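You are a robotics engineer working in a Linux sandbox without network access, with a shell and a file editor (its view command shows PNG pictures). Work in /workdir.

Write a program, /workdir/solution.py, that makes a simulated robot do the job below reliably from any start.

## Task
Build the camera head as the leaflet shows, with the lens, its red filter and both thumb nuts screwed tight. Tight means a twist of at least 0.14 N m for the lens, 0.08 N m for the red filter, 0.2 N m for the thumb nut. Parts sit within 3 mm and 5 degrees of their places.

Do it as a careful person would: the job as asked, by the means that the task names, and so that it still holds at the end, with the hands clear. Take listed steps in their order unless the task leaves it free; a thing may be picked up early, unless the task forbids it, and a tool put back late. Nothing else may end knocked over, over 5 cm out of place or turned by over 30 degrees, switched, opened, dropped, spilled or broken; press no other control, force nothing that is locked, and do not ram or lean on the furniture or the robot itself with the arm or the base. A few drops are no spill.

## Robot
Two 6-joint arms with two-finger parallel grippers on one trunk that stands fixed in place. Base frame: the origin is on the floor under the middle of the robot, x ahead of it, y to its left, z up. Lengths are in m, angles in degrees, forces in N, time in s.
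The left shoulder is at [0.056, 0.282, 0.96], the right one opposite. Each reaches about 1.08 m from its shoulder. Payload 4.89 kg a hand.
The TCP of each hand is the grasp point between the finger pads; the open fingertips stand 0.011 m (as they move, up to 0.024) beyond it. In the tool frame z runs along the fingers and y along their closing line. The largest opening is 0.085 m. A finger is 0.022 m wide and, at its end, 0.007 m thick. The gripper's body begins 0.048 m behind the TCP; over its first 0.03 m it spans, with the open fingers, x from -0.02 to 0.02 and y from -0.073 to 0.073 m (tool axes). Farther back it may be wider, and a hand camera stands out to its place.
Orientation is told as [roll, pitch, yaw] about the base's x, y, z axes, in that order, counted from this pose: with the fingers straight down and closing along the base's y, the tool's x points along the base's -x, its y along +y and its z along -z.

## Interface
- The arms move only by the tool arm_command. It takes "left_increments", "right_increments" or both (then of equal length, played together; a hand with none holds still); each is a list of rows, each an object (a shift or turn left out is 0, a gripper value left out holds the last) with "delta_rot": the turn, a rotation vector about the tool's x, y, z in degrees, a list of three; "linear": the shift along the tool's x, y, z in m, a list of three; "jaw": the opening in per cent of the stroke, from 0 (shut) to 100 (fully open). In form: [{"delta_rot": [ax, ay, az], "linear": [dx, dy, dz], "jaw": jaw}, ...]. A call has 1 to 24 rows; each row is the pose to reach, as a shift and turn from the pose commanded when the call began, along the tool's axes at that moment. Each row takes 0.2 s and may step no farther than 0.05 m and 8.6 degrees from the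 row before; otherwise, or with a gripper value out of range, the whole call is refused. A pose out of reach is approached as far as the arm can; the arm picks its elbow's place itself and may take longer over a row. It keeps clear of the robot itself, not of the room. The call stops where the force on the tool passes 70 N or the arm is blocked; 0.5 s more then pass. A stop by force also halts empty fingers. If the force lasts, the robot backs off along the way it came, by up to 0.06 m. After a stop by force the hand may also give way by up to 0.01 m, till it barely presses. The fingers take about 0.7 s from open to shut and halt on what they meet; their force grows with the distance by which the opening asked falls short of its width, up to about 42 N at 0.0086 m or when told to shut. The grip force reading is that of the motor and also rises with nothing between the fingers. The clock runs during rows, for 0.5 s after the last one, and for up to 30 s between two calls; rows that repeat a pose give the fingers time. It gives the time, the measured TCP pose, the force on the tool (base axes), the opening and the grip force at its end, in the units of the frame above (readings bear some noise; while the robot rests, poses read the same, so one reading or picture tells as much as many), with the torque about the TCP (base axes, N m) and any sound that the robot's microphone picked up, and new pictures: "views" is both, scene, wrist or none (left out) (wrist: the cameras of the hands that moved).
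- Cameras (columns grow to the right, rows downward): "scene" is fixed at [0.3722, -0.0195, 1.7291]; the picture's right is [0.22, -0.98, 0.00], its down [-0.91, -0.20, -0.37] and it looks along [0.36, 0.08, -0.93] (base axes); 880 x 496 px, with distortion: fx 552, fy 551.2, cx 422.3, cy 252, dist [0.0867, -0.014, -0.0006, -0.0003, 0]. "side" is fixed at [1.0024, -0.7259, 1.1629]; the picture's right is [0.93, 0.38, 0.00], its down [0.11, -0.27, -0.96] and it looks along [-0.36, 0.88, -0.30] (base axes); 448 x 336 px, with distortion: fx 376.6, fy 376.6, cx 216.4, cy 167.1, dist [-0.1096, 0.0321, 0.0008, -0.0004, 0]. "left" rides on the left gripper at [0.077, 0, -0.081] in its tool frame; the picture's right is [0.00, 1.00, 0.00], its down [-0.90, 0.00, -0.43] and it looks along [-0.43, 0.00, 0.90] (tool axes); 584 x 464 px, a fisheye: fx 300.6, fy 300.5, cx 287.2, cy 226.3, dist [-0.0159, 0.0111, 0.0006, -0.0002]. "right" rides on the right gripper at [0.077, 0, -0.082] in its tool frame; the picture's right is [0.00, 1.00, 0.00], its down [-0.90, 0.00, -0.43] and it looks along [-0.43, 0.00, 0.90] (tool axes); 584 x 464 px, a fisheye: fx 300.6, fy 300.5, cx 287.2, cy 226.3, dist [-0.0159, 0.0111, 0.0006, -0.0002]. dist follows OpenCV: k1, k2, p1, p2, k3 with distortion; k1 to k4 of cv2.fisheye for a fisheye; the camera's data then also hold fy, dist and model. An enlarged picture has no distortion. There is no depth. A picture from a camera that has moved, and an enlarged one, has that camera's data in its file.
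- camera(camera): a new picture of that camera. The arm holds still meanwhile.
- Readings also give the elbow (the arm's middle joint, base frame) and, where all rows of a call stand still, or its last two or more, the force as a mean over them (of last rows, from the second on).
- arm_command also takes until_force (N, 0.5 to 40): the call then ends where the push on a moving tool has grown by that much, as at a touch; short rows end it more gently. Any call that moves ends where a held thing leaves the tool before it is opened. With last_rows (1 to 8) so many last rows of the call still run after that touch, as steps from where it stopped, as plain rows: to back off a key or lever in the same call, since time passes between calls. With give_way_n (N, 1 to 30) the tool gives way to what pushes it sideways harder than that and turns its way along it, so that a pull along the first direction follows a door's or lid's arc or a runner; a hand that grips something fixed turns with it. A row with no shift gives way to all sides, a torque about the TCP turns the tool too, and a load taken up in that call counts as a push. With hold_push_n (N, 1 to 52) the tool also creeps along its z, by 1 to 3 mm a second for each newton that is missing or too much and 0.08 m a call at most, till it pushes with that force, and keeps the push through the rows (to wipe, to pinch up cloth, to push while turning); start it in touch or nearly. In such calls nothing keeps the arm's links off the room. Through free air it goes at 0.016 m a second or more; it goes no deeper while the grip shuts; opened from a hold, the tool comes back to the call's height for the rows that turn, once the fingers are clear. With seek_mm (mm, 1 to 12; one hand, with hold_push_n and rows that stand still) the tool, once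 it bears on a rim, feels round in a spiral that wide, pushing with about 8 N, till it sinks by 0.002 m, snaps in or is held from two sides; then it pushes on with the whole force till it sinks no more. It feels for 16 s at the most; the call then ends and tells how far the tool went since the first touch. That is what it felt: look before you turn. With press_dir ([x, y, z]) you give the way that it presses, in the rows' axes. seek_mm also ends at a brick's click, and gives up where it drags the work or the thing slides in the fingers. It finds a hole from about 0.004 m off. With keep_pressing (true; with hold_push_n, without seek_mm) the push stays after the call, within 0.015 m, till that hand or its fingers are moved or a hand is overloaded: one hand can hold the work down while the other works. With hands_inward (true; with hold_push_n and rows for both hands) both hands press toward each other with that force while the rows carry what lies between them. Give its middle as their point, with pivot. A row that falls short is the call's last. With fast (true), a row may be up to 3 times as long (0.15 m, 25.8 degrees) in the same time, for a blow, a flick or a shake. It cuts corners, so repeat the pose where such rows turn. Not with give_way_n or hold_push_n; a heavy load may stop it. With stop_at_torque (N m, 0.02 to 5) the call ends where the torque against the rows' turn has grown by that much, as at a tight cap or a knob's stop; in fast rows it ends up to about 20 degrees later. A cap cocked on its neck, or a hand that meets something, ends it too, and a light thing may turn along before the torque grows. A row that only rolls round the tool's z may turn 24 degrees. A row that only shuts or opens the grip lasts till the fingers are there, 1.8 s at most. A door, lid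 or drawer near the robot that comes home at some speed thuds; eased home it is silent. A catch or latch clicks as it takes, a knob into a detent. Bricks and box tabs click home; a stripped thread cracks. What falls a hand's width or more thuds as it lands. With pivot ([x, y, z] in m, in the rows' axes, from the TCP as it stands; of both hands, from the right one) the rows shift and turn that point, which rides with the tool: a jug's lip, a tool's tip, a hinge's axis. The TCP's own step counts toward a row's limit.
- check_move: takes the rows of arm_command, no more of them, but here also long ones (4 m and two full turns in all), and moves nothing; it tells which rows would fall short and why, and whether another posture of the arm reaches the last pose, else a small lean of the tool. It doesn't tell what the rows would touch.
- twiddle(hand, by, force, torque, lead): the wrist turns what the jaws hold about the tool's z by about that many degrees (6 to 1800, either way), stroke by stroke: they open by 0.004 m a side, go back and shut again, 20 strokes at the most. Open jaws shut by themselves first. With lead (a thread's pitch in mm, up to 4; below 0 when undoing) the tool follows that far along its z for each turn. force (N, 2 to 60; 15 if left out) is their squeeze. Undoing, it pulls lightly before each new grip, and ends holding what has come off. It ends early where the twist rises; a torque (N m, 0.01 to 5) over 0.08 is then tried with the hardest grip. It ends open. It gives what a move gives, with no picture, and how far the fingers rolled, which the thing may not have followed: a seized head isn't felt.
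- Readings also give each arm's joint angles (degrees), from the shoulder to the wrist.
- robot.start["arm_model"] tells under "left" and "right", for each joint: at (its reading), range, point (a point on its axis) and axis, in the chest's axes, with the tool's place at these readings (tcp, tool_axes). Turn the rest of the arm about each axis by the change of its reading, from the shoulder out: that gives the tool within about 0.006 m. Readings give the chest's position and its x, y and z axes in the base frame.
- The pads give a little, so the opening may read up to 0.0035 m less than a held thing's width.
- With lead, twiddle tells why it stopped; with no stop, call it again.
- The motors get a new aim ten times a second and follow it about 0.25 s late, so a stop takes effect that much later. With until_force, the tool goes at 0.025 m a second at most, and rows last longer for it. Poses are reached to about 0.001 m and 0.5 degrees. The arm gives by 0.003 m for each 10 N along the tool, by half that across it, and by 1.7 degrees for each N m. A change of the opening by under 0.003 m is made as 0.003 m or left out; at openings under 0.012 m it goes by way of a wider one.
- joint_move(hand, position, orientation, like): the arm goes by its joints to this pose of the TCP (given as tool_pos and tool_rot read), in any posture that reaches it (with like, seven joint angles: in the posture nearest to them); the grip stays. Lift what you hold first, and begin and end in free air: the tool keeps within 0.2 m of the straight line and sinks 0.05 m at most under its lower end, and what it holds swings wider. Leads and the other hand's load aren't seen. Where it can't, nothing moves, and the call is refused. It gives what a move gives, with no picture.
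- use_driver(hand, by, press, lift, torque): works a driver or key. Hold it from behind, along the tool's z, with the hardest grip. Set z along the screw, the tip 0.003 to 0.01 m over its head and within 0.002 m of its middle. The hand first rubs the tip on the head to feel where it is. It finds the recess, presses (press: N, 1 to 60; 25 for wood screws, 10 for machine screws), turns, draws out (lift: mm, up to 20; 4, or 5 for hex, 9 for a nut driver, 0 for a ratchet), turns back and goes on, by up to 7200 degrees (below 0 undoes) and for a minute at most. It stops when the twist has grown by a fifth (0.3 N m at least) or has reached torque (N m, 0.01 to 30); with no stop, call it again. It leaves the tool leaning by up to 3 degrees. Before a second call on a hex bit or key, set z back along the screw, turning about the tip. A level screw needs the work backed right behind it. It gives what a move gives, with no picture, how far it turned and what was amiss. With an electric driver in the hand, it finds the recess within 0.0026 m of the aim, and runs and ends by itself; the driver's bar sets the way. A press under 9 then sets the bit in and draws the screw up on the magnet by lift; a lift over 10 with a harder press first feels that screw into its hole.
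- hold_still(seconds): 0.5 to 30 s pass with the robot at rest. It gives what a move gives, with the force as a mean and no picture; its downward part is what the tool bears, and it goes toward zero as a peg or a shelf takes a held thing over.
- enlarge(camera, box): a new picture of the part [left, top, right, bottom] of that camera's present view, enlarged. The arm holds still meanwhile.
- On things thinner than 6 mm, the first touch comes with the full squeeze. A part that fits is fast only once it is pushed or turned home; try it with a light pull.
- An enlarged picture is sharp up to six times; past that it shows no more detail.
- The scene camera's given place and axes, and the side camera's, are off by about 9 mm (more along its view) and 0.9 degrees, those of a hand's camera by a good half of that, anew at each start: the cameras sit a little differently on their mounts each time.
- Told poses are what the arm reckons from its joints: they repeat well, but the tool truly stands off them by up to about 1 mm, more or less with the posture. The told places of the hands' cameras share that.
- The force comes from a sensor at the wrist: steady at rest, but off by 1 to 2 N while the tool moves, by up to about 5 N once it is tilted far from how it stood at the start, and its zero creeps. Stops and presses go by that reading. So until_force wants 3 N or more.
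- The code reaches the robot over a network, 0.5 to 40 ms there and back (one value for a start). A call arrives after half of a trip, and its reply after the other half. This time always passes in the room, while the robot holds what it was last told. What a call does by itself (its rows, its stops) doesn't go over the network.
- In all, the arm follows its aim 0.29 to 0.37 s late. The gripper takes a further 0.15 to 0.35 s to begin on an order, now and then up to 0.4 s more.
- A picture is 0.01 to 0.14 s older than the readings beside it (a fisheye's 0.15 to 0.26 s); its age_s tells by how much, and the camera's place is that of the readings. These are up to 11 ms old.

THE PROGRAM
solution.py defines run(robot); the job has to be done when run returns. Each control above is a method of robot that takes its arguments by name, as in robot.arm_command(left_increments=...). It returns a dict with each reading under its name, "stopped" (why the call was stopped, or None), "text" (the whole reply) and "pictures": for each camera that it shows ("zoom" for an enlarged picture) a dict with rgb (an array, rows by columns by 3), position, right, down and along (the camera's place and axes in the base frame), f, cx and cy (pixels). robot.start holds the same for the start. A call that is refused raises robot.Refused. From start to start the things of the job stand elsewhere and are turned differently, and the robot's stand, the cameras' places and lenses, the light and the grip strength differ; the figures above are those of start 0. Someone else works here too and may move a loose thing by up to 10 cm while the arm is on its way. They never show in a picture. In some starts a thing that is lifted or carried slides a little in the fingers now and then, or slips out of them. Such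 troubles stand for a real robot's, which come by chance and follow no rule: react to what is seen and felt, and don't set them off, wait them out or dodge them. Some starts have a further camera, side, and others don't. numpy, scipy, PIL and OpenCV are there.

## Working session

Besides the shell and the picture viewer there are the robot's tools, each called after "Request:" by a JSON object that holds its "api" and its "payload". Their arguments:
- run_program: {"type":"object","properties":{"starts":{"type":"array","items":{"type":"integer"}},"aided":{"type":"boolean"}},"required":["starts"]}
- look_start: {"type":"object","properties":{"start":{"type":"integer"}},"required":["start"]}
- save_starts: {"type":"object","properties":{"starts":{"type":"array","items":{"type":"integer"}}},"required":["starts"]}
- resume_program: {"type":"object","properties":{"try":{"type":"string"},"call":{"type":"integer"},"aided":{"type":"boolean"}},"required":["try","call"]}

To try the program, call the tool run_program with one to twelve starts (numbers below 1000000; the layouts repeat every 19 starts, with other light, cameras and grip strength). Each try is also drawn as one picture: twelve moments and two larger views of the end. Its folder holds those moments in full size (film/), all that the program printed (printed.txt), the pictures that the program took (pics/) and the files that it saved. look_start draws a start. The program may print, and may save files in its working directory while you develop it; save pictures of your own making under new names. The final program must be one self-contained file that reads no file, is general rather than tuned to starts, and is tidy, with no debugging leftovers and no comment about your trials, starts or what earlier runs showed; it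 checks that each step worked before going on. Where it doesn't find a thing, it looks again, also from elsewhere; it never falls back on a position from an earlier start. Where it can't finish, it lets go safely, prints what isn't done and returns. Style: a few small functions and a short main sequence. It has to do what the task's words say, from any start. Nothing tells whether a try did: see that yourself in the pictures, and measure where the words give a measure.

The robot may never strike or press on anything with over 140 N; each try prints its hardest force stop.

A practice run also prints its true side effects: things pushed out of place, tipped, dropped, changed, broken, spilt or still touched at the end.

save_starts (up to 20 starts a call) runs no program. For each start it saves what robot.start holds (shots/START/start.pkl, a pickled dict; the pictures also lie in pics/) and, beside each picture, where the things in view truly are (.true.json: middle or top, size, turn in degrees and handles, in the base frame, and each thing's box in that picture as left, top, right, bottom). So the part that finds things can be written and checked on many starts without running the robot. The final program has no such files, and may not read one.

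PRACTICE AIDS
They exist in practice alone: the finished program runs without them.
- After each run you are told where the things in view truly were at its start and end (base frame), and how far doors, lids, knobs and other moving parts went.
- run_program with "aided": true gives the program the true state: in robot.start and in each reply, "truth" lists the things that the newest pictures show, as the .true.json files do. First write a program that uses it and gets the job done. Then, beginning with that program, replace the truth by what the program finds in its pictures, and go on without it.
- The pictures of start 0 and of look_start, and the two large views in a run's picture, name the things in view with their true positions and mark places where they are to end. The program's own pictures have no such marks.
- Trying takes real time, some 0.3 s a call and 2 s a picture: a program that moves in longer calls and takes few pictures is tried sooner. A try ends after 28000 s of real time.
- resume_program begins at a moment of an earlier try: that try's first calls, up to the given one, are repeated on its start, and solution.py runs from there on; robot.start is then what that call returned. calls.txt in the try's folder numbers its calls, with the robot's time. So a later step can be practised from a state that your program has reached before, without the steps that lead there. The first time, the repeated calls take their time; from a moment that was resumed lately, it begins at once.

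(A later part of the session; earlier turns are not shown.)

```bash
cd /workdir && ls -la . src dev && wc -l src/*.py && cat src/a_head.py src/b_shapes.py
```

```text
.:
total 68
drwxr-xr-x  8 agent agent  4096 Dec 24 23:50 .
drwxr-xr-x 22 root  root   4096 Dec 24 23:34 ..
drwxr-xr-x  2 agent agent  4096 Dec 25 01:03 dev
drwxr-xr-x  2 agent agent  4096 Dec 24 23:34 pics
drwxr-xr-x 20 agent agent  4096 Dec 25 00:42 runs
drwxr-xr-x 21 agent agent  4096 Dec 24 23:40 shots
-rw-r--r--  1 agent agent 34098 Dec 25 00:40 solution.py
drwxr-xr-x  2 agent agent  4096 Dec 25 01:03 src
drwxr-xr-x  3 agent agent  4096 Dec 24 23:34 start0

dev:
total 13444
drwxr-xr-x 2 agent agent    4096 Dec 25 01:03 .
drwxr-xr-x 8 agent agent    4096 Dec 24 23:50 ..
-rw-r--r-- 1 agent agent    2977 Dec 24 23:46 base.py
-rw-r--r-- 1 agent agent     286 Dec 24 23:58 cal.pkl
-rw-r--r-- 1 agent agent    2498 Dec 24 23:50 cal0.py
-rw-r--r-- 1 agent agent    2125 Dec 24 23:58 cal1.py
-rw-r--r-- 1 agent agent    2444 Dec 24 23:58 dims.py
-rw-r--r-- 1 agent agent    2357 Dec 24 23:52 exp1.py
-rw-r--r-- 1 agent agent    2073 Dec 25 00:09 exp2.py
-rw-r--r-- 1 agent agent     539 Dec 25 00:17 exp3.py
-rw-r--r-- 1 agent agent     585 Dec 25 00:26 exp4.py
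-rw-r--r-- 1 agent agent     983 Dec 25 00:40 exp5.py
-rw-r--r-- 1 agent agent    1445 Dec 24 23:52 exp_common.py
-rw-r--r-- 1 agent agent    3658 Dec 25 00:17 exp_common2.py
-rw-r--r-- 1 agent agent     881 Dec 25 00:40 hook.py
-rw-r--r-- 1 agent agent 3921893 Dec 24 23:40 m0.png
-rw-r--r-- 1 agent agent 3833731 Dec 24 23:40 m1.png
-rw-r--r-- 1 agent agent 3633128 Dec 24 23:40 m2.png
-rw-r--r-- 1 agent agent     112 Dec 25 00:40 mk.sh
-rw-r--r-- 1 agent agent     592 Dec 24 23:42 mont.py
-rw-r--r-- 1 agent agent    3637 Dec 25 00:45 off.py
-rw-r--r-- 1 agent agent     807 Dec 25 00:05 t1.py
-rw-r--r-- 1 agent agent    2246 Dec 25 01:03 t10.py
-rw-r--r-- 1 agent agent    1708 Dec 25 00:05 t2.py
-rw-r--r-- 1 agent agent    1505 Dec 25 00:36 t3.py
-rw-r--r-- 1 agent agent     673 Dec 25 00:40 t4.py
-rw-r--r-- 1 agent agent    1603 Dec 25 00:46 t5.py
-rw-r--r-- 1 agent agent    1765 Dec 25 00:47 t6.py
-rw-r--r-- 1 agent agent     887 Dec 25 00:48 t7.py
-rw-r--r-- 1 agent agent    1260 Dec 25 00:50 t8.py
-rw-r--r-- 1 agent agent     774 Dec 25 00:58 t9.py
-rw-r--r-- 1 agent agent   29180 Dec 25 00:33 truth.pkl
-rw-r--r-- 1 agent agent 1337644 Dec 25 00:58 v.png
-rw-r--r-- 1 agent agent  883914 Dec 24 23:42 v2.png
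-rw-r--r-- 1 agent agent    2587 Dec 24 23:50 vis0.py

src:
total 64
drwxr-xr-x 2 agent agent  4096 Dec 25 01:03 .
drwxr-xr-x 8 agent agent  4096 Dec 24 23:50 ..
-rw-r--r-- 1 agent agent  2248 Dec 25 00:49 a_head.py
-rw-r--r-- 1 agent agent  6567 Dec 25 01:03 b_shapes.py
-rw-r--r-- 1 agent agent  8174 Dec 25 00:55 b_vision.py
-rw-r--r-- 1 agent agent  6732 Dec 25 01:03 c_hand.py
-rw-r--r-- 1 agent agent  5115 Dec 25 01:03 d_bench.py
-rw-r--r-- 1 agent agent 10852 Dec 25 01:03 e_find.py
-rw-r--r-- 1 agent agent  7075 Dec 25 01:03 f_handle.py
   95 src/a_head.py
  113 src/b_shapes.py
  147 src/b_vision.py
  132 src/c_hand.py
  102 src/d_bench.py
  198 src/e_find.py
  146 src/f_handle.py
  933 total
"""Builds the camera head: lens, red filter, two spacers, ring light, two thumb nuts."""
from collections import namedtuple
from functools import cache
from itertools import product

import cv2
import numpy as np
from scipy.optimize import least_squares
from scipy.spatial.transform import Rotation

MM = 0.001
X, Y, Z = np.eye(3)
FINGERS_DOWN = np.diag([-1.0, 1.0, -1.0])


class Failed(Exception):
    """A step did not work."""


# ---------------------------------------------------------------- geometry

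def unit(v):
    return v / (np.linalg.norm(v, axis=-1, keepdims=True) + 1e-12)


def norm(v):
    return np.linalg.norm(v, axis=-1)


def cross(a, b):
    return np.array([a[1] * b[2] - a[2] * b[1], a[2] * b[0] - a[0] * b[2], a[0] * b[1] - a[1] * b[0]])


def turn(vector):
    """Rotation matrix of a rotation vector in degrees."""
    return cv2.Rodrigues(np.radians(np.asarray(vector, float)))[0]


def turn_of(matrix):
    return Rotation.from_matrix(matrix).as_rotvec(degrees=True)


def angle(a, b):
    return np.degrees(np.arctan2(norm(cross(a, b)), a @ b))


def swing(a, b):
    """The shortest rotation vector that takes direction a to b."""
    axis = cross(a, b)
    return unit(axis if norm(axis) > 1e-9 else cross(a, [0.6, 0.8, 0.1])) * angle(a, b)


def heading(v):
    return np.degrees(np.arctan2(v[1], v[0]))


def level(degrees):
    return turn(Z * degrees) @ X


def wrap(degrees):
    return (degrees + 180) % 360 - 180


class Pose(namedtuple("Pose", "p R")):
    """A rigid placing: origin p and axes R."""

    def __matmul__(self, other):
        return Pose(self.p + self.R @ other.p, self.R @ other.R)

    def __call__(self, points):
        return np.asarray(points) @ self.R.T + self.p

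    def inverse(self):
        return Pose(-self.R.T @ self.p, self.R.T)

    def moved(self, shift):
        return Pose(self.p + shift, self.R)

    def nudged(self, step):
        """Shifted (mm) and turned (degrees) along its own axes."""
        return self @ Pose(step[:3] * MM, turn(step[3:]))

    @property
    def axis(self):
        return self.R[:, 2]


def upright(place, yaw=0.0):
    return Pose(np.asarray(place, float), turn(Z * yaw))


def fingers_down(yaw):
    return turn(Z * yaw) @ FINGERS_DOWN


# ---------------------------------------------------------------- shapes

class Lathe:
    """A solid of revolution; its profile lists (radius, height) in mm."""
    CELL = 0.1 * MM

    def __init__(self, profile, x=0, y=0):
        self.profile, self.origin = np.array(profile) * MM, np.array([x, y, 0]) * MM
        self.radius, (self.foot, self.top) = self.profile[:, 0].max(), np.sort(self.profile[:, 1])[[0, -1]]
        cells = np.round((self.profile - [0, self.foot]) / self.CELL + [0, 2]).astype(np.int32)
        section = cv2.fillPoly(np.zeros(cells.max(0)[::-1] + 3, np.uint8), [cells], 1)
        self.section = cv2.erode(section, np.ones((3, 3), np.uint8)) > 0

    def contains(self, points):
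        x, y, z = np.moveaxis(points - self.origin, -1, 0)
        row = np.clip((z - self.foot) / self.CELL + 2.5, 0, self.section.shape[0] - 1)
        column = np.minimum(np.hypot(x, y) / self.CELL + 0.5, self.section.shape[1] - 1)
        return self.section[row.astype(int), column.astype(int)]

    def distance(self, points):
        x, y, z = np.moveaxis(points - self.origin, -1, 0)
        return outside(np.stack([np.hypot(x, y) - self.radius, np.maximum(self.foot - z, z - self.top)], -1))

    def edges(self, eye, gap):
        """Points and directions of its circles and of its flanks as seen from eye."""
        for radius, z in self.profile[self.profile[:, 0] > 0]:
            a = np.linspace(0, 2 * np.pi, int(2 * np.pi * radius / gap) + 12, endpoint=False)
            yield self.origin + np.c_[radius * np.cos(a), radius * np.sin(a), z + 0 * a], np.c_[-np.sin(a), np.cos(a), 0 * a]
        eye = eye - self.origin
        for (radius, low), (upper_radius, high) in zip(self.profile, self.profile[1:]):
            if radius == upper_radius and high - low > gap and 0 < radius < norm(eye[:2]):
                for side in (1, -1):
                    rim = self.origin + radius * level(heading(eye) + side * np.degrees(np.arccos(radius / norm(eye[:2]))))
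                    yield line(rim + Z * low, rim + Z * high, gap)


class Block:
    """A box between two corners, given in mm."""

    def __init__(self, low, high):
        self.middle, self.half = np.add(high, low) * MM / 2, np.subtract(high, low) * MM / 2

    def contains(self, points):
        return (abs(points - self.middle) < self.half - 0.1 * MM).all(-1)

    def distance(self, points):
        return outside(abs(points - self.middle) - self.half)

    def edges(self, eye, gap):
        for along, signs in product(range(3), product((1, -1), repeat=2)):
            yield line(*(self.middle + self.half * np.insert(signs, along, end) for end in (-1, 1)), gap)


def outside(excess):
    return norm(np.maximum(excess, 0)) + np.minimum(excess.max(-1), 0)


def line(start, end, gap):
    count = int(norm(end - start) / gap) + 1
    return start + np.outer((np.arange(count) + 0.5) / count, end - start), np.tile(unit(end - start), (count, 1))


class Shape:
    def __init__(self, name, solids, size, grip=0):
        """size is its width and height, grip the length below its top that the pads may take (mm)."""
        self.name, self.solids = name, solids
        self.width, self.height, self.grip = size[0] * MM, size[1] * MM, grip * MM
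        self.middle = Z * self.height / 2
        self.freedoms = [X, Y] if len(solids) == 1 else [X, Y, Z]
        self.hull = np.vstack([points for solid in solids for points, _ in solid.edges(Z, self.width / 20)])
        self.reach = norm(self.hull - self.middle).max()

    def about(self, middle, R):
        """Its pose with that middle and those axes."""
        return Pose(middle - R @ self.middle, R)

    def distance(self, points):
        return np.min([solid.distance(points) for solid in self.solids], 0)

    def outline(self, eye, gap):
        """The points and directions of the edges that show from eye."""
        points, directions = map(np.vstack, zip(*(edge for solid in self.solids for edge in solid.edges(eye, gap))))
        rays = points[:, None] + unit(eye - points)[:, None] * np.geomspace(0.3 * MM, 2 * self.reach, 28)[:, None]
        hidden = np.any([solid.contains(rays).any(1) for solid in self.solids], 0)
        return points[~hidden], directions[~hidden]


BOARD_TOP, BOARD_THICKNESS = 0.75, 10 * MM
STUD_OFFSET, STUD_TOP, PLATE_TOP, MOUNT_TOP = 60 * MM, 113 * MM, 8 * MM, 57.7 * MM
STUDS = [Lathe([(0, 8), (3, 8), (3, 111.5), (2, 113), (0, 113)], x) for x in (60, -60)]
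BOARD = Shape("board", [Block((-310, -160, -10), (310, 160, 0))], (320, 0))
PEGS = Shape("pegs", [Lathe([(0, 0), (3, 0), (3, 18), (0, 18)], x, 90) for x in (-170, -240)], (6, 18))
SURROUNDINGS = Shape("table and walls", [Block((-2000, -2000, -200), (2000, 2000, -10)), Block((-2000, 450, 0), (2000, 900, 2000)),
                                         Block((-2000, -100, 0), (-720, 450, 2000)), Block((650, -2000, 0), (2000, 450, 300))], (4000, 0))
LEAFLET = Shape("leaflet", [Block((-210, 0, 0), (210, 0.5, 303))], (303, 303))
EASEL = Shape("leaflet and stand", [Block((-212, -2, 0), (212, 170, 308))], (303, 303))
BODY = Shape("camera body", [Block((-78, -42, 0), (78, 42, 8)), Block((-21.7, -21.7, 8), (21.7, 21.7, 48.3)),
                             Lathe([(13, 48), (17, 48), (17, 57.4), (13, 57.4)])] + STUDS, (84, 113))
STUD_TIP = Shape("stud tip", [Lathe([(0, -9), (3, -9), (3, -1.5), (2, 0), (0, 0)])], (6, 0))
MOUNT_RIM = Shape("mount rim", [Lathe([(17, -0.3), (13.05, -0.3)])], (34, 0))
MARKS = [(STUD_TIP, np.array([STUD_OFFSET, 0, STUD_TOP])), (STUD_TIP, np.array([-STUD_OFFSET, 0, STUD_TOP])), (MOUNT_RIM, Z * MOUNT_TOP)]
LENS = Shape("lens", [Lathe([(0, 0), (11.5, 0), (12.5, 0.9), (12.5, 4.5), (16, 4.5), (17.5, 6), (17.5, 44.1), (17.1, 44.5),
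                             (15.2, 44.5), (15.2, 40.5), (0, 40.5)])], (35, 44.5), 18)
FILTER = Shape("red filter", [Lathe([(0, 0), (15, 0), (15, 3.5), (18, 3.5), (18, 11.5), (17.5, 12), (14.4, 12),
                                     (14.4, 10.6), (0, 10.6)])], (36, 12), 7.5)
SPACER = Shape("spacer", [Lathe([(3.5, 0), (7, 0), (7, 85.7), (3.5, 85.7)])], (14, 86), 26)
RING = Shape("ring light", [Lathe([(21.9, 0), (38.8, 0), (38.8, 17.2), (37.5, 17.7), (21.9, 17.7)]),
                            Block((38, -10.8, 12), (72, 10.8, 18)), Block((-72, -10.8, 12), (-38, 10.8, 18)),
                            Lathe([(3.6, 18)], 60), Lathe([(3.6, 18)], -60)], (78, 18), 15)
NUT = Shape("thumb nut", [Lathe([(3.3, 0), (7.5, 0), (7.5, 4), (12.5, 4.3), (12.5, 14.5), (12, 15), (3.9, 15),
                                 (3.3, 14.4)])], (25, 15), 11)
```

```bash
cd /workdir && cat src/b_vision.py src/c_hand.py
```

```text
# ---------------------------------------------------------------- seeing

def camera_pose(picture):
    axes = np.c_[picture["right"], picture["down"], picture["along"]]
    return Pose(np.array(picture["position"]), Rotation.from_matrix(axes).as_matrix())


class View:
    """An undistorted picture. Its camera sits at mount on carrier, the tool or the room."""

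    def __init__(self, image, f, centre, carrier, mount=upright((0, 0, 0))):
        self.image, self.f, self.centre, self.carrier, self.mount = image, f, centre, carrier, mount

    @classmethod
    def of(cls, picture, *placing):
        image = np.sqrt(picture["rgb"].astype(np.float32) / 255)
        return cls(image, picture["f"], np.array([picture["cx"], picture["cy"]]), *placing)

    @property
    def camera(self):
        return self.carrier @ self.mount

    def pixels(self, points):
        seen = self.camera.inverse()(points)
        return seen[..., :2] / seen[..., 2:] * self.f + self.centre

    def levelled(self, middle, grain, half=0):
        """The view as if it looked straight down: grain metres a pixel, half pixels to each side of middle."""
        offset = (self.camera.p - middle) / grain
        flat = View(None, offset[2], half + offset[:2] * [1, -1], Pose(self.camera.p, np.diag([1.0, -1, -1])))
        if half:
            corners = middle + grain * half * np.array([(1, 1, 0), (1, -1, 0), (-1, 1, 0), (-1, -1, 0)])
            warp = cv2.getPerspectiveTransform(*(np.float32(view.pixels(corners)) for view in (self, flat)))
            smooth = cv2.GaussianBlur(self.image, (0, 0), max(0.3, 0.4 * grain * self.scale(middle)))
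            flat.image = cv2.warpPerspective(smooth, warp, (2 * half + 1,) * 2, borderValue=(np.nan,) * 3)
        return flat

    def scale(self, point):
        """Pixels per metre at point."""
        return self.f / self.camera.inverse()(point)[2]

    def shows(self, pixels):
        return ((pixels > 3) & (pixels < np.array(self.image.shape[1::-1]) - 4)).all(-1)

    def outline(self, shape, pose, gap):
        """Edge points of the shape with their pixels and their normals in the picture."""
        points, directions = shape.outline(pose.inverse()(self.camera.p), gap)
        pixels = self.pixels(pose(points))
        along = unit(self.pixels(pose(points + directions * 0.1 * MM)) - pixels)
        return points, pixels, along[:, ::-1] * [1, -1]

    def nearest_edges(self, pixels, normals, reach):
        """Offset along each normal to the likeliest edge within reach (pixels), and its weight."""
        blur = max(0.9, reach / 7)
        offsets = np.arange(-reach - 2 * blur, reach + 2 * blur, blur / 2)
        image = cv2.GaussianBlur(self.image, (0, 0), blur)
        grids = [(pixels[:, None] + offsets[:, None] * normals[:, None] + side * blur * normals[:, None, ::-1] * [1, -1])
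                 .astype(np.float32) for side in (-2, 0, 2)]
        profile = np.mean([cv2.remap(image, grid, None, cv2.INTER_CUBIC, borderMode=cv2.BORDER_REPLICATE) for grid in grids], 0)
        slope, offsets = norm(profile[:, 2:] - profile[:, :-2]), offsets[2:-2]
        before, at, after = slope[:, :-2], slope[:, 1:-1], slope[:, 2:]
        merit = ((at > before) & (at >= after)) * at / (at + 0.04) * np.exp(-1.4 * (offsets / reach) ** 2)
        best = np.arange(len(pixels)), merit.argmax(1)
        finer = np.clip((before - after)[best] / ((before - 2 * at + after)[best] - 1e-9) / 2, -1, 1)
        weight = (merit[best] > 0) * at[best] ** 2 / (at[best] ** 2 + 0.015 ** 2)
        return offsets[best[1]] + finer * blur / 2, weight


def edge_terms(view, shape, pose, reach):
    """How far the edges in view lie off (mm), their weights, and how a change of pose moves them."""
    points, pixels, normals = view.outline(shape, pose, shape.width / 30)
    offsets, weights = view.nearest_edges(pixels, normals, max(2.5, reach * MM * view.scale(pose(shape.middle))))
    seen = view.camera.inverse()(pose(points))
    pull = np.c_[normals, -(normals * seen[:, :2]).sum(1) / seen[:, 2]] @ view.camera.R.T @ pose.R
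    slopes = np.c_[pull, np.cross(points - shape.middle, pull) * np.radians(1) / MM]
    shown = view.shows(pixels)
    return (offsets * seen[:, 2] / view.f / MM)[shown], weights[shown], slopes[shown]


def fit(shape, pose, views, leeway, reaches=(2, 2, 1.2, 0.8, 0.5, 0.35, 0.35)):
    """Draws the shape onto the edges in the views; leeway is the doubt in each of its six freedoms (mm, degrees)."""
    stiffness, total = 1 / (np.array(leeway) + 1e-4) ** 2, np.zeros(6)
    for reach in reaches:
        offsets, weights, slopes = map(np.concatenate, zip(*(edge_terms(view, shape, pose, reach) for view in views)))
        step = np.zeros(6)
        for spread in reach * np.array([0.7, 0.5, 0.35, 0.25, 0.25]):
            weighted = slopes.T * weights / (spread ** 2 + (offsets - slopes @ step) ** 2) / 10
            step = np.linalg.solve(weighted @ slopes + np.diag(stiffness), weighted @ offsets - stiffness * total)
        total += step
        pose = shape.about(*Pose(pose(shape.middle), pose.R).nudged(step))
    return pose


def agreement(shape, pose, views, within=0.35):
    """The share of the shape's edges that the views show within so many mm."""
    offsets, weights, _ = map(np.concatenate, zip(*(edge_terms(view, shape, pose, 2 * within) for view in views)))
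    return weights @ np.exp(-(offsets / within) ** 2) / max(len(weights), 20)


def edge_field(image):
    """Edge directions as doubled angles, so that dark on light and light on dark count alike."""
    image = cv2.GaussianBlur(image, (0, 0), 0.7)
    gx, gy = cv2.Sobel(image, -1, 1, 0) / 8, cv2.Sobel(image, -1, 0, 1) / 8
    field = np.dstack([(gx * gx - gy * gy).sum(2), 2 * (gx * gy).sum(2)])
    return np.nan_to_num(cv2.GaussianBlur(field / (norm(field)[..., None] + 0.02 ** 2), (0, 0), 0.7))


def search(shape, guesses, view, radius, grain):
    """Slides each guess, all with one middle, by up to radius; gives their best scores and the middles there."""
    middle = guesses[0](shape.middle)
    outlines = [view.levelled(middle, grain).outline(shape, guess, 2 * grain)[1:] for guess in guesses]
    slack, half = int(radius / grain) + 1, int(max(abs(pixels).max() for pixels, _ in outlines)) + 2
    field = edge_field(view.levelled(middle, grain, slack + half).image)
    scores, middles = [], []
    for pixels, normals in outlines:
        columns, rows = np.round(pixels + half).astype(int).T
        template = np.zeros((2 * half + 1, 2 * half + 1, 2), np.float32)
        doubled = np.c_[normals[:, 0] ** 2 - normals[:, 1] ** 2, 2 * normals.prod(1)]
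        template[rows, columns] = doubled / (1.1 + doubled @ doubled.mean(0))[:, None]  # rare directions weigh more
        _, score, _, at = cv2.minMaxLoc(cv2.matchTemplate(field, template, cv2.TM_CCORR))
        scores.append(score / norm(template).sum())
        middles.append(middle + grain * np.array([at[0] - slack, slack - at[1], 0]))
    return np.array(scores), np.array(middles)


def meeting(views, points):
    """The point nearest to the cameras' rays through the points."""
    rays = unit(points - [view.camera.p for view in views])
    across = np.eye(3) - rays[:, :, None] * rays[:, None] + 1e-3 * np.outer(Z, Z)
    return np.linalg.solve(across.sum(0), (across @ points[..., None]).sum(0)[:, 0])


def recognise(shape, middle, turns, views, radius, grain, freedoms=()):
    """The best of the turns for a shape near middle, refined about its own axes in freedoms: score and pose."""
    coarseness = 8
    for _ in range(12):
        guesses = [shape.about(middle, R) for R in turns]
        scores, middles = map(np.array, zip(*(search(shape, guesses, view, radius, grain) for view in views)))
        best = scores.sum(0).argmax()
        middle, R, radius = meeting(views, middles[:, best]), turns[best], min(radius, 6 * grain)
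        coarseness /= 2 if best == 0 else 1
        if coarseness < 1:
            break
        step = np.degrees(coarseness * grain / shape.reach)
        turns = [R] + [R @ turn(axis * step * sign) for axis in freedoms for sign in (1, -1)]
    return scores[:, best].mean(), shape.about(middle, R)


# ---------------------------------------------------------------- the arms

UPPER_ARM, FOREARM, WRIST_SIDE, WRIST_LINK, WRIST_TO_TCP = 0.425, 0.392, 0.134, 0.1, 0.242
STROKE = 0.085
CAMERA_MOUNT = Pose(np.array([0.077, 0, -0.0815]), turn(-Y * 25.5) @ turn(Z * 90))
Posture = namedtuple("Posture", "elbow knee bend wrist roll")


def fingertip(opening):
    """How far the fingertips stand beyond the TCP; they swing on an arc."""
    return np.sqrt(0.057 ** 2 - (opening / 2 - 0.005) ** 2) - 0.0326


@cache
def hand_balls(opening):
    """Balls (x, y, z, radius) in the tool's axes that cover fingers, gripper and camera."""
    tip, pad = fingertip(opening), opening / 2
    balls = [(x, side * (pad + y), tip - z, 0) for x in (-0.011, -0.004, 0.004, 0.011) for y in (0, 0.0075)
             for z in (0, 0.01, 0.02, 0.03) for side in (1, -1)]
    for side, share in product((1, -1), (0, 0.33, 0.67, 1)):
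        balls.append((0, side * np.interp(share, (0, 1), (pad + 0.014, 0.056)), np.interp(share, (0, 1), (tip - 0.045, -0.08)), 0.017))
    balls += [(0, 0, z, 0.044) for z in (-0.092, -0.12, -0.15, -0.18)]
    return np.array(balls + [(0.081, 0, -0.094, 0.032), (0.052, 0, -0.108, 0.016), (-0.045, 0, -0.088, 0.03)])


class Hand:
    def __init__(self, robot, side):
        self.robot, self.side = robot, side
        self.sign = 1 if side == "left" else -1
        self.shoulder = np.add(robot.start["arm_model"][side]["point"][0], robot.start["chest position"])
        self.fisheye = robot.start["pictures"][side]
        self.mount = CAMERA_MOUNT
        self.home = Pose(np.array([0.36, 0.53 * self.sign, 1.15]), FINGERS_DOWN)
        self.read(robot.start)

    def read(self, reply):
        own = lambda name: np.array(reply[f"{self.side}_{name}"])
        self.tool = Pose(own("tool_pos"), Rotation.from_euler("xyz", own("tool_rot"), True).as_matrix() @ FINGERS_DOWN)
        self.opening, self.force, self.moment = float(own("gripper_width")), own("wrist_force"), own("moment")
        return reply

    def posture(self, tool, reserve=0.008):
        """Elbow, wrist points and wrist roll for a tool pose, or None out of reach."""
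        wrist = tool.p - WRIST_TO_TCP * tool.axis
        ray = wrist - self.shoulder
        if norm(ray[:2]) < 0.2:
            return None
        across = level(heading(ray) + 90 + self.sign * np.degrees(np.arcsin(WRIST_SIDE / norm(ray[:2]))))
        link = cross(tool.axis, across)
        bend = wrist - WRIST_LINK * unit(link)
        knee = bend + self.sign * WRIST_SIDE * across
        span = norm(knee - self.shoulder)
        roll = np.degrees(np.arctan2(link @ tool.R[:, 1], -link @ tool.R[:, 0]))
        if norm(link) < 0.3 or not 0.2 < span < UPPER_ARM + FOREARM - reserve or abs(roll) > 168:
            return None
        line = (knee - self.shoulder) / span
        along = (span ** 2 + UPPER_ARM ** 2 - FOREARM ** 2) / (2 * span)
        elbow = self.shoulder + along * line + np.sqrt(UPPER_ARM ** 2 - along ** 2) * cross(line, across)
        return Posture(elbow, knee, bend, wrist, roll)

    def balls(self, tool, opening):
        """Balls (x, y, z, radius) that cover hand and forearm, or None out of reach."""
        posture = self.posture(tool)
        if posture is None:
            return None
        elbow, knee, bend, wrist, _ = posture
        arm = [wrist + 0.02 * tool.axis, wrist - 0.02 * tool.axis, bend, (bend + knee) / 2, *np.linspace(knee, elbow, 6)]
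        hand = hand_balls(round(opening, 3))
        return np.c_[np.vstack([tool(hand[:, :3]), arm]), np.r_[hand[:, 3], [0.065] * len(arm)]]

    def split(self, tool):
        """A tool pose as place, lean and yaw, the yaw counted as the wrist has to wind."""
        lean = swing(-Z, tool.axis)
        yaw = heading(-(turn(-lean) @ tool.R)[:, 0])
        posture = self.posture(tool, 0)
        ahead = heading(tool.p - self.shoulder) - (posture.roll if posture else 0)
        return np.r_[tool.p, lean, ahead + wrap(yaw - ahead)]

    @staticmethod
    def path(a, b, step=0.04):
        """Tool poses between two split ones, eased in and out."""
        count = max(norm(b[:3] - a[:3]) / step, (norm(b[3:6] - a[3:6]) + abs(b[6] - a[6])) / 8)
        pace = np.minimum(np.arange(1, int(count) + 4), 2.0)
        pace = np.minimum(pace, pace[::-1])
        mixes = [a + (b - a) * share for share in np.cumsum(pace) / pace.sum()] if count > 1e-3 else [b]
        return [Pose(m[:3], turn(m[3:6]) @ fingers_down(m[6])) for m in mixes]

    def command(self, rows, **options):
        return self.read(self.robot.arm_command(**{f"{self.side}_increments": rows}, **options))

    def play(self, poses):
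        for first in range(0, len(poses), 22):
            back = self.tool.inverse()
            steps = [back @ pose for pose in poses[first:first + 22]]
            rows = [{"linear": s.p.tolist(), "delta_rot": turn_of(s.R).tolist()} for s in steps]
            stopped = self.command(rows + rows[-1:] * 2)["stopped"]
            if stopped:
                raise Failed(stopped)

    def move(self, goal, step=0.04):
        self.play(self.path(self.split(self.tool), self.split(goal), step))

    def rest(self, seconds=0.5):
        return self.read(self.robot.hold_still(seconds=seconds))

    def jaws(self, opening):
        return self.command([{"jaw": float(np.clip(opening / STROKE, 0, 1) * 100)}])

    def settle(self, goal):
        """Goes to the goal and takes out what the arm fell short by."""
        for _ in range(4):
            if norm(self.tool.p - goal.p) > 0.25 * MM or norm(turn_of(self.tool.R.T @ goal.R)) > 0.25:
                self.move(goal)

    def feel(self, shift, force):
        """Goes slowly along shift; tells whether it touched something."""
        rows = min(int(norm(shift) / 0.005) + 1, 24)
        steps = [{"linear": (self.tool.R.T @ shift * (row + 1) / rows).tolist()} for row in range(rows)]
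        return bool(self.command(steps, until_force=force)["stopped"])

    def look(self, point, radius):
        """An enlarged picture of what lies within radius of point."""
        seen = (self.tool @ self.mount).inverse()(point)
        focal, size = self.fisheye["f"], self.fisheye["rgb"].shape[1::-1]
        pixel = [self.fisheye["cx"], self.fisheye["cy"]] + unit(seen[:2]) * np.radians(angle(seen, Z)) * focal
        half = focal * max(np.arctan(radius / norm(seen)), 0.165)
        pixel = np.clip(pixel, half / 2, np.array(size) - half / 2)
        box = np.clip([pixel - half, pixel + half], 0, size).astype(int).ravel().tolist()
        picture = self.robot.enlarge(camera=self.side, box=box)["pictures"]["zoom"]
        return View.of(picture, Pose(self.tool.p, camera_pose(picture).R @ CAMERA_MOUNT.R.T), self.mount)
```

```bash
cd /workdir && cat src/d_bench.py src/e_find.py
```

```text
# ---------------------------------------------------------------- the bench and the way round it

def distance_to(things, points):
    return np.min([shape.distance(pose.inverse()(points)) for shape, pose in things], 0)


class Part:
    """A thing and its pose; held is its pose in the tool's axes while it is carried."""

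    def __init__(self, shape, pose=None):
        self.shape, self.pose, self.held, self.seated = shape, pose, None, False

    @property
    def middle(self):
        return self.pose(self.shape.middle)


class Bench:
    """What is known of the bench, and the hand that works at it."""

    def __init__(self, robot):
        self.robot, self.parts = robot, []
        self.hand, self.idle = Hand(robot, "right"), Hand(robot, "left")
        self.board = self.body = self.leaflet = None

    @property
    def load(self):
        return next((part for part in self.parts if part.held), None)

    def things(self, spare=None):
        """Shapes and poses of all that stands on board and table, but for the spared part and the load."""
        parts = [(part.shape, part.pose) for part in self.parts if part.pose and part is not spare and not part.held]
        return [(PEGS, self.board), (BODY, self.body), (EASEL, self.leaflet)] + parts

    def room(self, balls, spare=None):
        """The least distance from the balls (x, y, z, radius) to anything."""
        idle = self.idle.balls(self.idle.home, STROKE)[-25:]
        to_idle = (norm(balls[:, None, :3] - idle[:, :3]) - idle[:, 3] - 0.02).min(1)
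        to_things = distance_to([(BOARD, self.board), (SURROUNDINGS, self.board)] + self.things(spare), balls[:, :3])
        return (np.minimum(to_idle, to_things) - balls[:, 3]).min()

    def clearance(self, tools, opening=None, spare=None, laden=True):
        """The least room that arm and load have at these tool poses; below zero out of reach."""
        balls = [self.hand.balls(tool, self.hand.opening if opening is None else opening) for tool in tools]
        if any(some is None for some in balls):
            return -1
        if laden and self.load:
            hull = self.load.held(self.load.shape.hull[::5])
            balls += [np.c_[tool(hull), np.zeros(len(hull))] for tool in tools]
        return self.room(np.vstack(balls), spare)

    def route(self, start, goal):
        """The lowest clear way between two tool poses."""
        ends = [self.hand.split(tool) for tool in (start, goal)]
        wanted = min(0.015, self.clearance([start]), self.clearance([goal])) - 0.001
        hub = self.board([0, -0.1, 0])
        for ease, height in product((0, 0.15, 0.4, 1), (0, 0.08, 0.12, 0.16, 0.2, 0.25, 0.32)):
            vias = [np.r_[end[:2] + ease * (hub[:2] - end[:2]), max(end[2], hub[2] + height), end[3:6] * (1 - ease), end[6]]
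                    for end in ends]
            stops = [ends[0], *vias, ends[1]]
            legs = [(a, b) for a, b in zip(stops, stops[1:]) if norm(a - b) > 1e-4]
            if self.clearance([goal] + [tool for leg in legs for tool in self.hand.path(*leg, 0.012)]) > wanted:
                return [tool for leg in legs for tool in self.hand.path(*leg)]
        raise Failed("no clear way for the arm")

    def travel(self, goal):
        self.hand.play(self.route(self.hand.tool, goal))
        if norm(self.hand.tool.p - goal.p) > 0.003:
            self.hand.play(self.route(self.hand.tool, goal))

    def stations(self, point, distance, count, slant=10):
        """Clear tool poses that look at point from unlike sides, as near to slant (degrees from above) as may be."""
        options = []
        for azimuth, tilt in product(range(0, 360, 15), (0, 10, 20, 30, 40, 50)):
            R = turn(Z * azimuth) @ turn(-Y * tilt) @ FINGERS_DOWN
            ray = R @ turn(-Y * 10) @ Z
            tool = Pose(point - ray * distance - R @ CAMERA_MOUNT.p, R)
            posture = self.hand.posture(tool, 0.02)
            if posture:
                options.append((abs(tilt + 10 - slant) + abs(posture.roll) / 12, tool, ray))
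        chosen = []
        for _, tool, ray in sorted(options, key=lambda option: option[0]):
            if len(chosen) < count and all(angle(ray, other) > 24 for _, other in chosen) and self.clearance([tool]) > 0.025:
                chosen.append((tool, ray))
        return [tool for tool, _ in chosen]

    def above(self, point, roll):
        """The tool pose at point with the fingers down and the wrist at about that roll, leaning only if it must."""
        ahead = heading(point - self.hand.shoulder)
        tools = (Pose(point, turn(-level(ahead + 90) * lean) @ fingers_down(ahead + 10 * self.hand.sign - roll)) for lean in range(0, 45, 5))
        for tool in tools:
            if self.clearance([tool]) > 0.008:
                return tool
        raise Failed("the camera body is out of reach")

    def views(self, point, radius, distance=0.2, count=2, slant=20):
        """Goes and looks at point from several sides."""
        for tool in self.stations(point, distance, count, slant):
            self.travel(tool)
            yield self.hand.look(point, radius)


# ---------------------------------------------------------------- finding things

def yaws(R, span, step):
    return [R @ turn(Z * yaw) for yaw in np.arange(-span, span, step)]


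def find_bench(bench):
    """Finds board, body and leaflet from the scene camera, and picks the nearer hand to work with."""
    for hand in (bench.hand, bench.idle):
        hand.move(hand.tool.moved(Z * 0.03))
        hand.move(hand.home)
    box = [0, 0, *bench.robot.start["pictures"]["scene"]["rgb"].shape[1::-1]]
    picture = bench.robot.enlarge(camera="scene", box=box)["pictures"]["zoom"]
    views = [View.of(picture, camera_pose(picture))]
    score, board = recognise(BOARD, np.array([0.7, 0, BOARD_TOP]), yaws(np.eye(3), 90, 2), views, 0.55, 5 * MM, [Z])
    board = board if board.R[:, 1] @ board.p > 0 else board @ upright((0, 0, 0), 180)
    _, body = recognise(BODY, board(BODY.middle), yaws(board.R, 90, 6), views, 0.15, 2.5 * MM, [Z])
    leanings = [R @ turn(-X * 30) for R in yaws(board.R, 27, 3)]
    _, leaflet = max((recognise(LEAFLET, board([x, 0.3, 0.121]), leanings, views, 0.1, 6 * MM, [Z * 0.87 - Y * 0.5])
                      for x in (-0.15, 0, 0.15)), key=lambda found: found[0])
    bench.board, bench.body, bench.leaflet = board, body, leaflet
    bench.hand, bench.idle = sorted((bench.hand, bench.idle), key=lambda hand: norm(hand.shoulder - body.p) + 0.1 * hand.sign)


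def body_in(view, body, radius):
    """The body's pose as one view shows it, of its two alike ways round the one nearer to body."""
    _, seen = recognise(BODY, body(BODY.middle), yaws(body.R, 90, 4), [view], radius, 1.2 * MM, [Z])
    seen = fit(BODY, seen, [view], (8, 8, 8, 1, 1, 2), (4, 4, 3, 3, 2, 1.5, 1, 0.7))
    return upright(seen.p, heading(body.R[:, 0]) + wrap(2 * heading(body.R.T @ seen.R[:, 0])) / 2)


def sight_marks(hand, body, marks):
    """Enlarges each of these marks of the body; gives view, place and pixel of those that show well."""
    for mark, place in marks:
        view = hand.look(body(place), 0.02)
        _, pose = recognise(mark, body(place), [body.R], [view], 4 * MM, 0.2 * MM)
        pose = fit(mark, pose, [view], (1, 1, 0, 0, 0, 0), (0.4, 0.3, 0.25))
        if agreement(mark, pose, [view], 0.25) > 0.45:
            yield view, place, view.pixels(pose.p)


def resect(body, mount, sightings, leeway):
    """The body's pose and the camera's mount that explain the sightings best, and the misfits left (mm)."""
    def misfit(change):
        errors = []
        for view, place, pixel in sightings:
            view.mount, point = mount.nudged(change[6:]), body.nudged(change[:6])(place)
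            errors += list((view.pixels(point) - pixel) / view.scale(point) / MM)
        return np.r_[errors, 0.1 * change / (np.array(leeway) + 1e-3)]

    result = least_squares(misfit, np.zeros(12), loss="soft_l1", f_scale=0.1)
    return body.nudged(result.x[:6]), mount.nudged(result.x[6:]), abs(result.fun[:-12])


def calibrate(bench):
    """Finds how the camera sits on the hand, and the body's pose, from views of the body from far and near."""
    hand, body, sightings = bench.hand, bench.body, []
    bench.parts = [Part(SPACER, bench.board @ upright(peg.origin)) for peg in PEGS.solids]
    leeway = (10, 10, 10, 0.1, 0.1, 3, 10, 10, 10, 1, 1, 1)
    for count, slant in ((2, 20), (1, 50)):
        for view in bench.views(body(Z * 0.07), 0.11, 0.2, count, slant):
            body = body_in(view, body, 0.12)
            sightings += sight_marks(hand, body, MARKS)
    body, hand.mount, _ = resect(body, CAMERA_MOUNT, sightings, leeway)
    shift = body.p - bench.body.p
    bench.board, bench.leaflet, bench.body = bench.board.moved(shift), bench.leaflet.moved(shift), body
    for (_, stud), roll in zip(MARKS, (90, -90)):
        bench.travel(bench.above(body(stud + Z * 0.04), roll))
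        sightings += sight_marks(hand, body, MARKS)
    bench.body, hand.mount, misfits = resect(body, CAMERA_MOUNT, sightings, leeway)
    if len(sightings) < 9 or np.median(misfits) > 0.2:
        raise Failed("the views of the camera body disagree")


def attitudes(shape, tilts, step):
    """Turns of a part with its axis at these tilts from upright, about step degrees apart."""
    if shape is RING:
        return [turn(Z * yaw) @ turn(X * tilt) for tilt in tilts if tilt % 180 == 0 for yaw in range(0, 180, step)]
    return [turn(Z * yaw) @ turn(X * tilt) for tilt in tilts
            for yaw in np.arange(0, 360, step / max(np.sin(np.radians(tilt)), 1e-3))]


def tone(shape, image):
    """How much each pixel looks like the part: brass for a nut, dark for the lens, else unlike the ground."""
    red, green, blue = cv2.split(image)
    ratio = image / (cv2.medianBlur(np.uint8(255 * np.nan_to_num(image, nan=np.nanmedian(image))), 61) + 1.0) * 255
    tones = {NUT: (np.minimum(red, green) - blue) / (green + blue + 0.01) / 0.2, LENS: (1 - ratio[..., 0]) / 0.35}
    return np.nan_to_num(np.clip(tones.get(shape, abs(1 - ratio[..., 1]) / 0.3), 0, 1))


def blot_out(image, view, solid, pose):
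    points = pose(np.vstack([points for points, _ in solid.edges(Z, 0.01)]))
    hull = cv2.convexHull(np.int32(view.pixels(points[view.camera.inverse()(points)[:, 2] > 0.02])))
    cv2.fillConvexPoly(image, hull, 0)
    cv2.polylines(image, [hull], True, 0, 3)


def candidates(bench, shape, sweep):
    """Poses at which a part of that shape may lie in the sweep's views, apart from known things, likeliest first."""
    known = [(solid, part.pose) for part in bench.parts if part.pose and (shape is not NUT or part.shape is NUT)
             for solid in part.shape.solids]
    known += [(LEAFLET.solids[0], bench.leaflet)] + [(solid, bench.body) for solid in BODY.solids[1:] if shape is not NUT]
    seeds, found, grain, half = [], [], 2 * MM, 100
    for place, view in sweep:
        flat = view.levelled(place, grain, half)
        likeness = tone(shape, flat.image)
        for solid, pose in known:
            blot_out(likeness, flat, solid, pose)
        near, far = (cv2.GaussianBlur(likeness, (0, 0), share * shape.width / grain) for share in (0.3, 0.9))
        likeness = 1.2 * near - 2 * far
        for row, column in np.argwhere((likeness == cv2.dilate(likeness, np.ones((15, 15)))) & (likeness > 0.04)):
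            seeds.append((likeness[row, column], place + [(column - half) * grain, (half - row) * grain, shape.height / 2], view))
    for likeness, middle, view in sorted(seeds, key=lambda seed: -seed[0])[:40 if shape is SPACER else 12]:
        score, pose = recognise(shape, middle, attitudes(shape, (0, 40, 90, 180), 12), [view], 0.7 * shape.reach,
                                max(1.2 * MM, shape.reach / 40), shape.freedoms)
        found.append((score + likeness / 2, pose))
    return [pose for score, pose in sorted(found, key=lambda entry: -entry[0]) if score > 0.45]


def sweep(bench, places):
    """Views from high up of these places (x, y in the board's axes)."""
    places = [bench.board([x, y, 0]) for x, y in places]
    return [(place, view) for place in places for view in bench.views(place, 0.17, 0.35, 1, 10)]


WHOLE_BOARD = [(x, -0.08) for x in (0.3, 0.1, -0.1, -0.3)] + [(x, 0.15) for x in (-0.3, -0.1, 0.1, 0.3)]


def survey(bench):
    """Looks over the board, puts board and leaflet right and notes where each part seems to lie."""
    seen = sweep(bench, WHOLE_BOARD)
    views = [view for _, view in seen]
    bench.board = fit(BOARD, bench.board, views, (8, 8, 0, 0, 0, 1.5), (12, 8, 5, 3, 2))
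    bench.leaflet = fit(LEAFLET, bench.leaflet, views, (10, 10, 5, 1, 1.5, 1.5), (15, 10, 6, 4, 2))
    bench.parts = [Part(SPACER, bench.board @ upright(peg.origin)) for peg in PEGS.solids]
    for shape in (RING, NUT, NUT, FILTER, LENS):
        bench.parts.append(Part(shape, *candidates(bench, shape, seen)[:1]))


def measure(bench, part):
    """Looks at the part from near and fits it in all attitudes; tells whether it is there."""
    shape, found = part.shape, [(0, None)]
    views = list(bench.views(part.middle, shape.reach + 0.02))
    for tilts in ((0, 20), (40, 55), (75, 90, 105), (125, 140), (160, 180)):
        turns = attitudes(shape, tilts, 12)
        if turns and len(views) > 1 and max(score for score, _ in found) < 0.62:
            _, pose = recognise(shape, part.middle, turns, views, 0.02, shape.reach / 22, shape.freedoms)
            _, pose = recognise(shape, pose(shape.middle), [pose.R], views, shape.reach / 8, shape.reach / 45, shape.freedoms)
            pose = fit(shape, pose, views, (3, 3, 3, 5, 5, 5 * (shape is RING)), (1.5, 1, 0.7, 0.5, 0.35, 0.35))
            gap = bench.room(np.c_[pose(shape.hull), np.zeros(len(shape.hull))], part)
            found.append((agreement(shape, pose, views) - 0.12 * min(abs(gap) / 0.004, 1) ** 2, pose))
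    score, pose = max(found, key=lambda entry: entry[0])
    if score < 0.3:
        return False
    if shape is SPACER and pose.axis[2] < 0:
        pose = shape.about(pose(shape.middle), pose.R @ turn(X * 180))
    if angle(pose.axis, Z) < 4:
        pose = fit(shape, shape.about(pose(shape.middle), turn(swing(pose.axis, Z)) @ pose.R), views, (1, 1, 1, 0, 0, shape is RING), (0.5, 0.35))
    part.pose = pose
    return True


def locate(bench, part):
    """Measures the part; where it isn't there, looks round that place, then over the board and the table beside it."""
    if part.pose and measure(bench, part):
        return
    last = [[bench.board.inverse()(part.middle)[:2]]] if part.pose else []
    for places in last + [WHOLE_BOARD, [(x * 1.5, y * 1.5) for x, y in WHOLE_BOARD]]:
        part.pose = None
        for part.pose in distinct(part.shape, candidates(bench, part.shape, sweep(bench, places)))[:3]:
            if measure(bench, part):
                return
    part.pose = None
    raise Failed(f"the {part.shape.name} is nowhere to be seen")


def distinct(shape, poses):
    """The poses that lie apart from all before them."""
    middles = np.array([pose(shape.middle) for pose in poses])
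    return [pose for index, pose in enumerate(poses) if (norm(middles[:index] - middles[index]) > 0.02).all()]


def inspect(bench):
    """Looks at the body from right above and measures its pose anew; gives the wide view."""
    hand = bench.hand
    for roll in (0, 70, -70):
        bench.travel(bench.above(bench.body(Z * (STUD_TOP + 0.05)), roll))
        view = hand.look(bench.body(Z * 0.06), 0.1)
        body = body_in(view, bench.body, 0.12)
        if agreement(BODY, body, [view], 0.7) > 0.2:
            bench.body = body = body.moved(Z * (bench.body.p - body.p))
            sightings = list(sight_marks(hand, body, MARKS[:2]))
            if sightings:
                bench.body = resect(body, hand.mount, sightings, (2, 2, 0, 0, 0, 1) + (0,) * 6)[0]
                return
    raise Failed("the camera body doesn't show where it stood")
```

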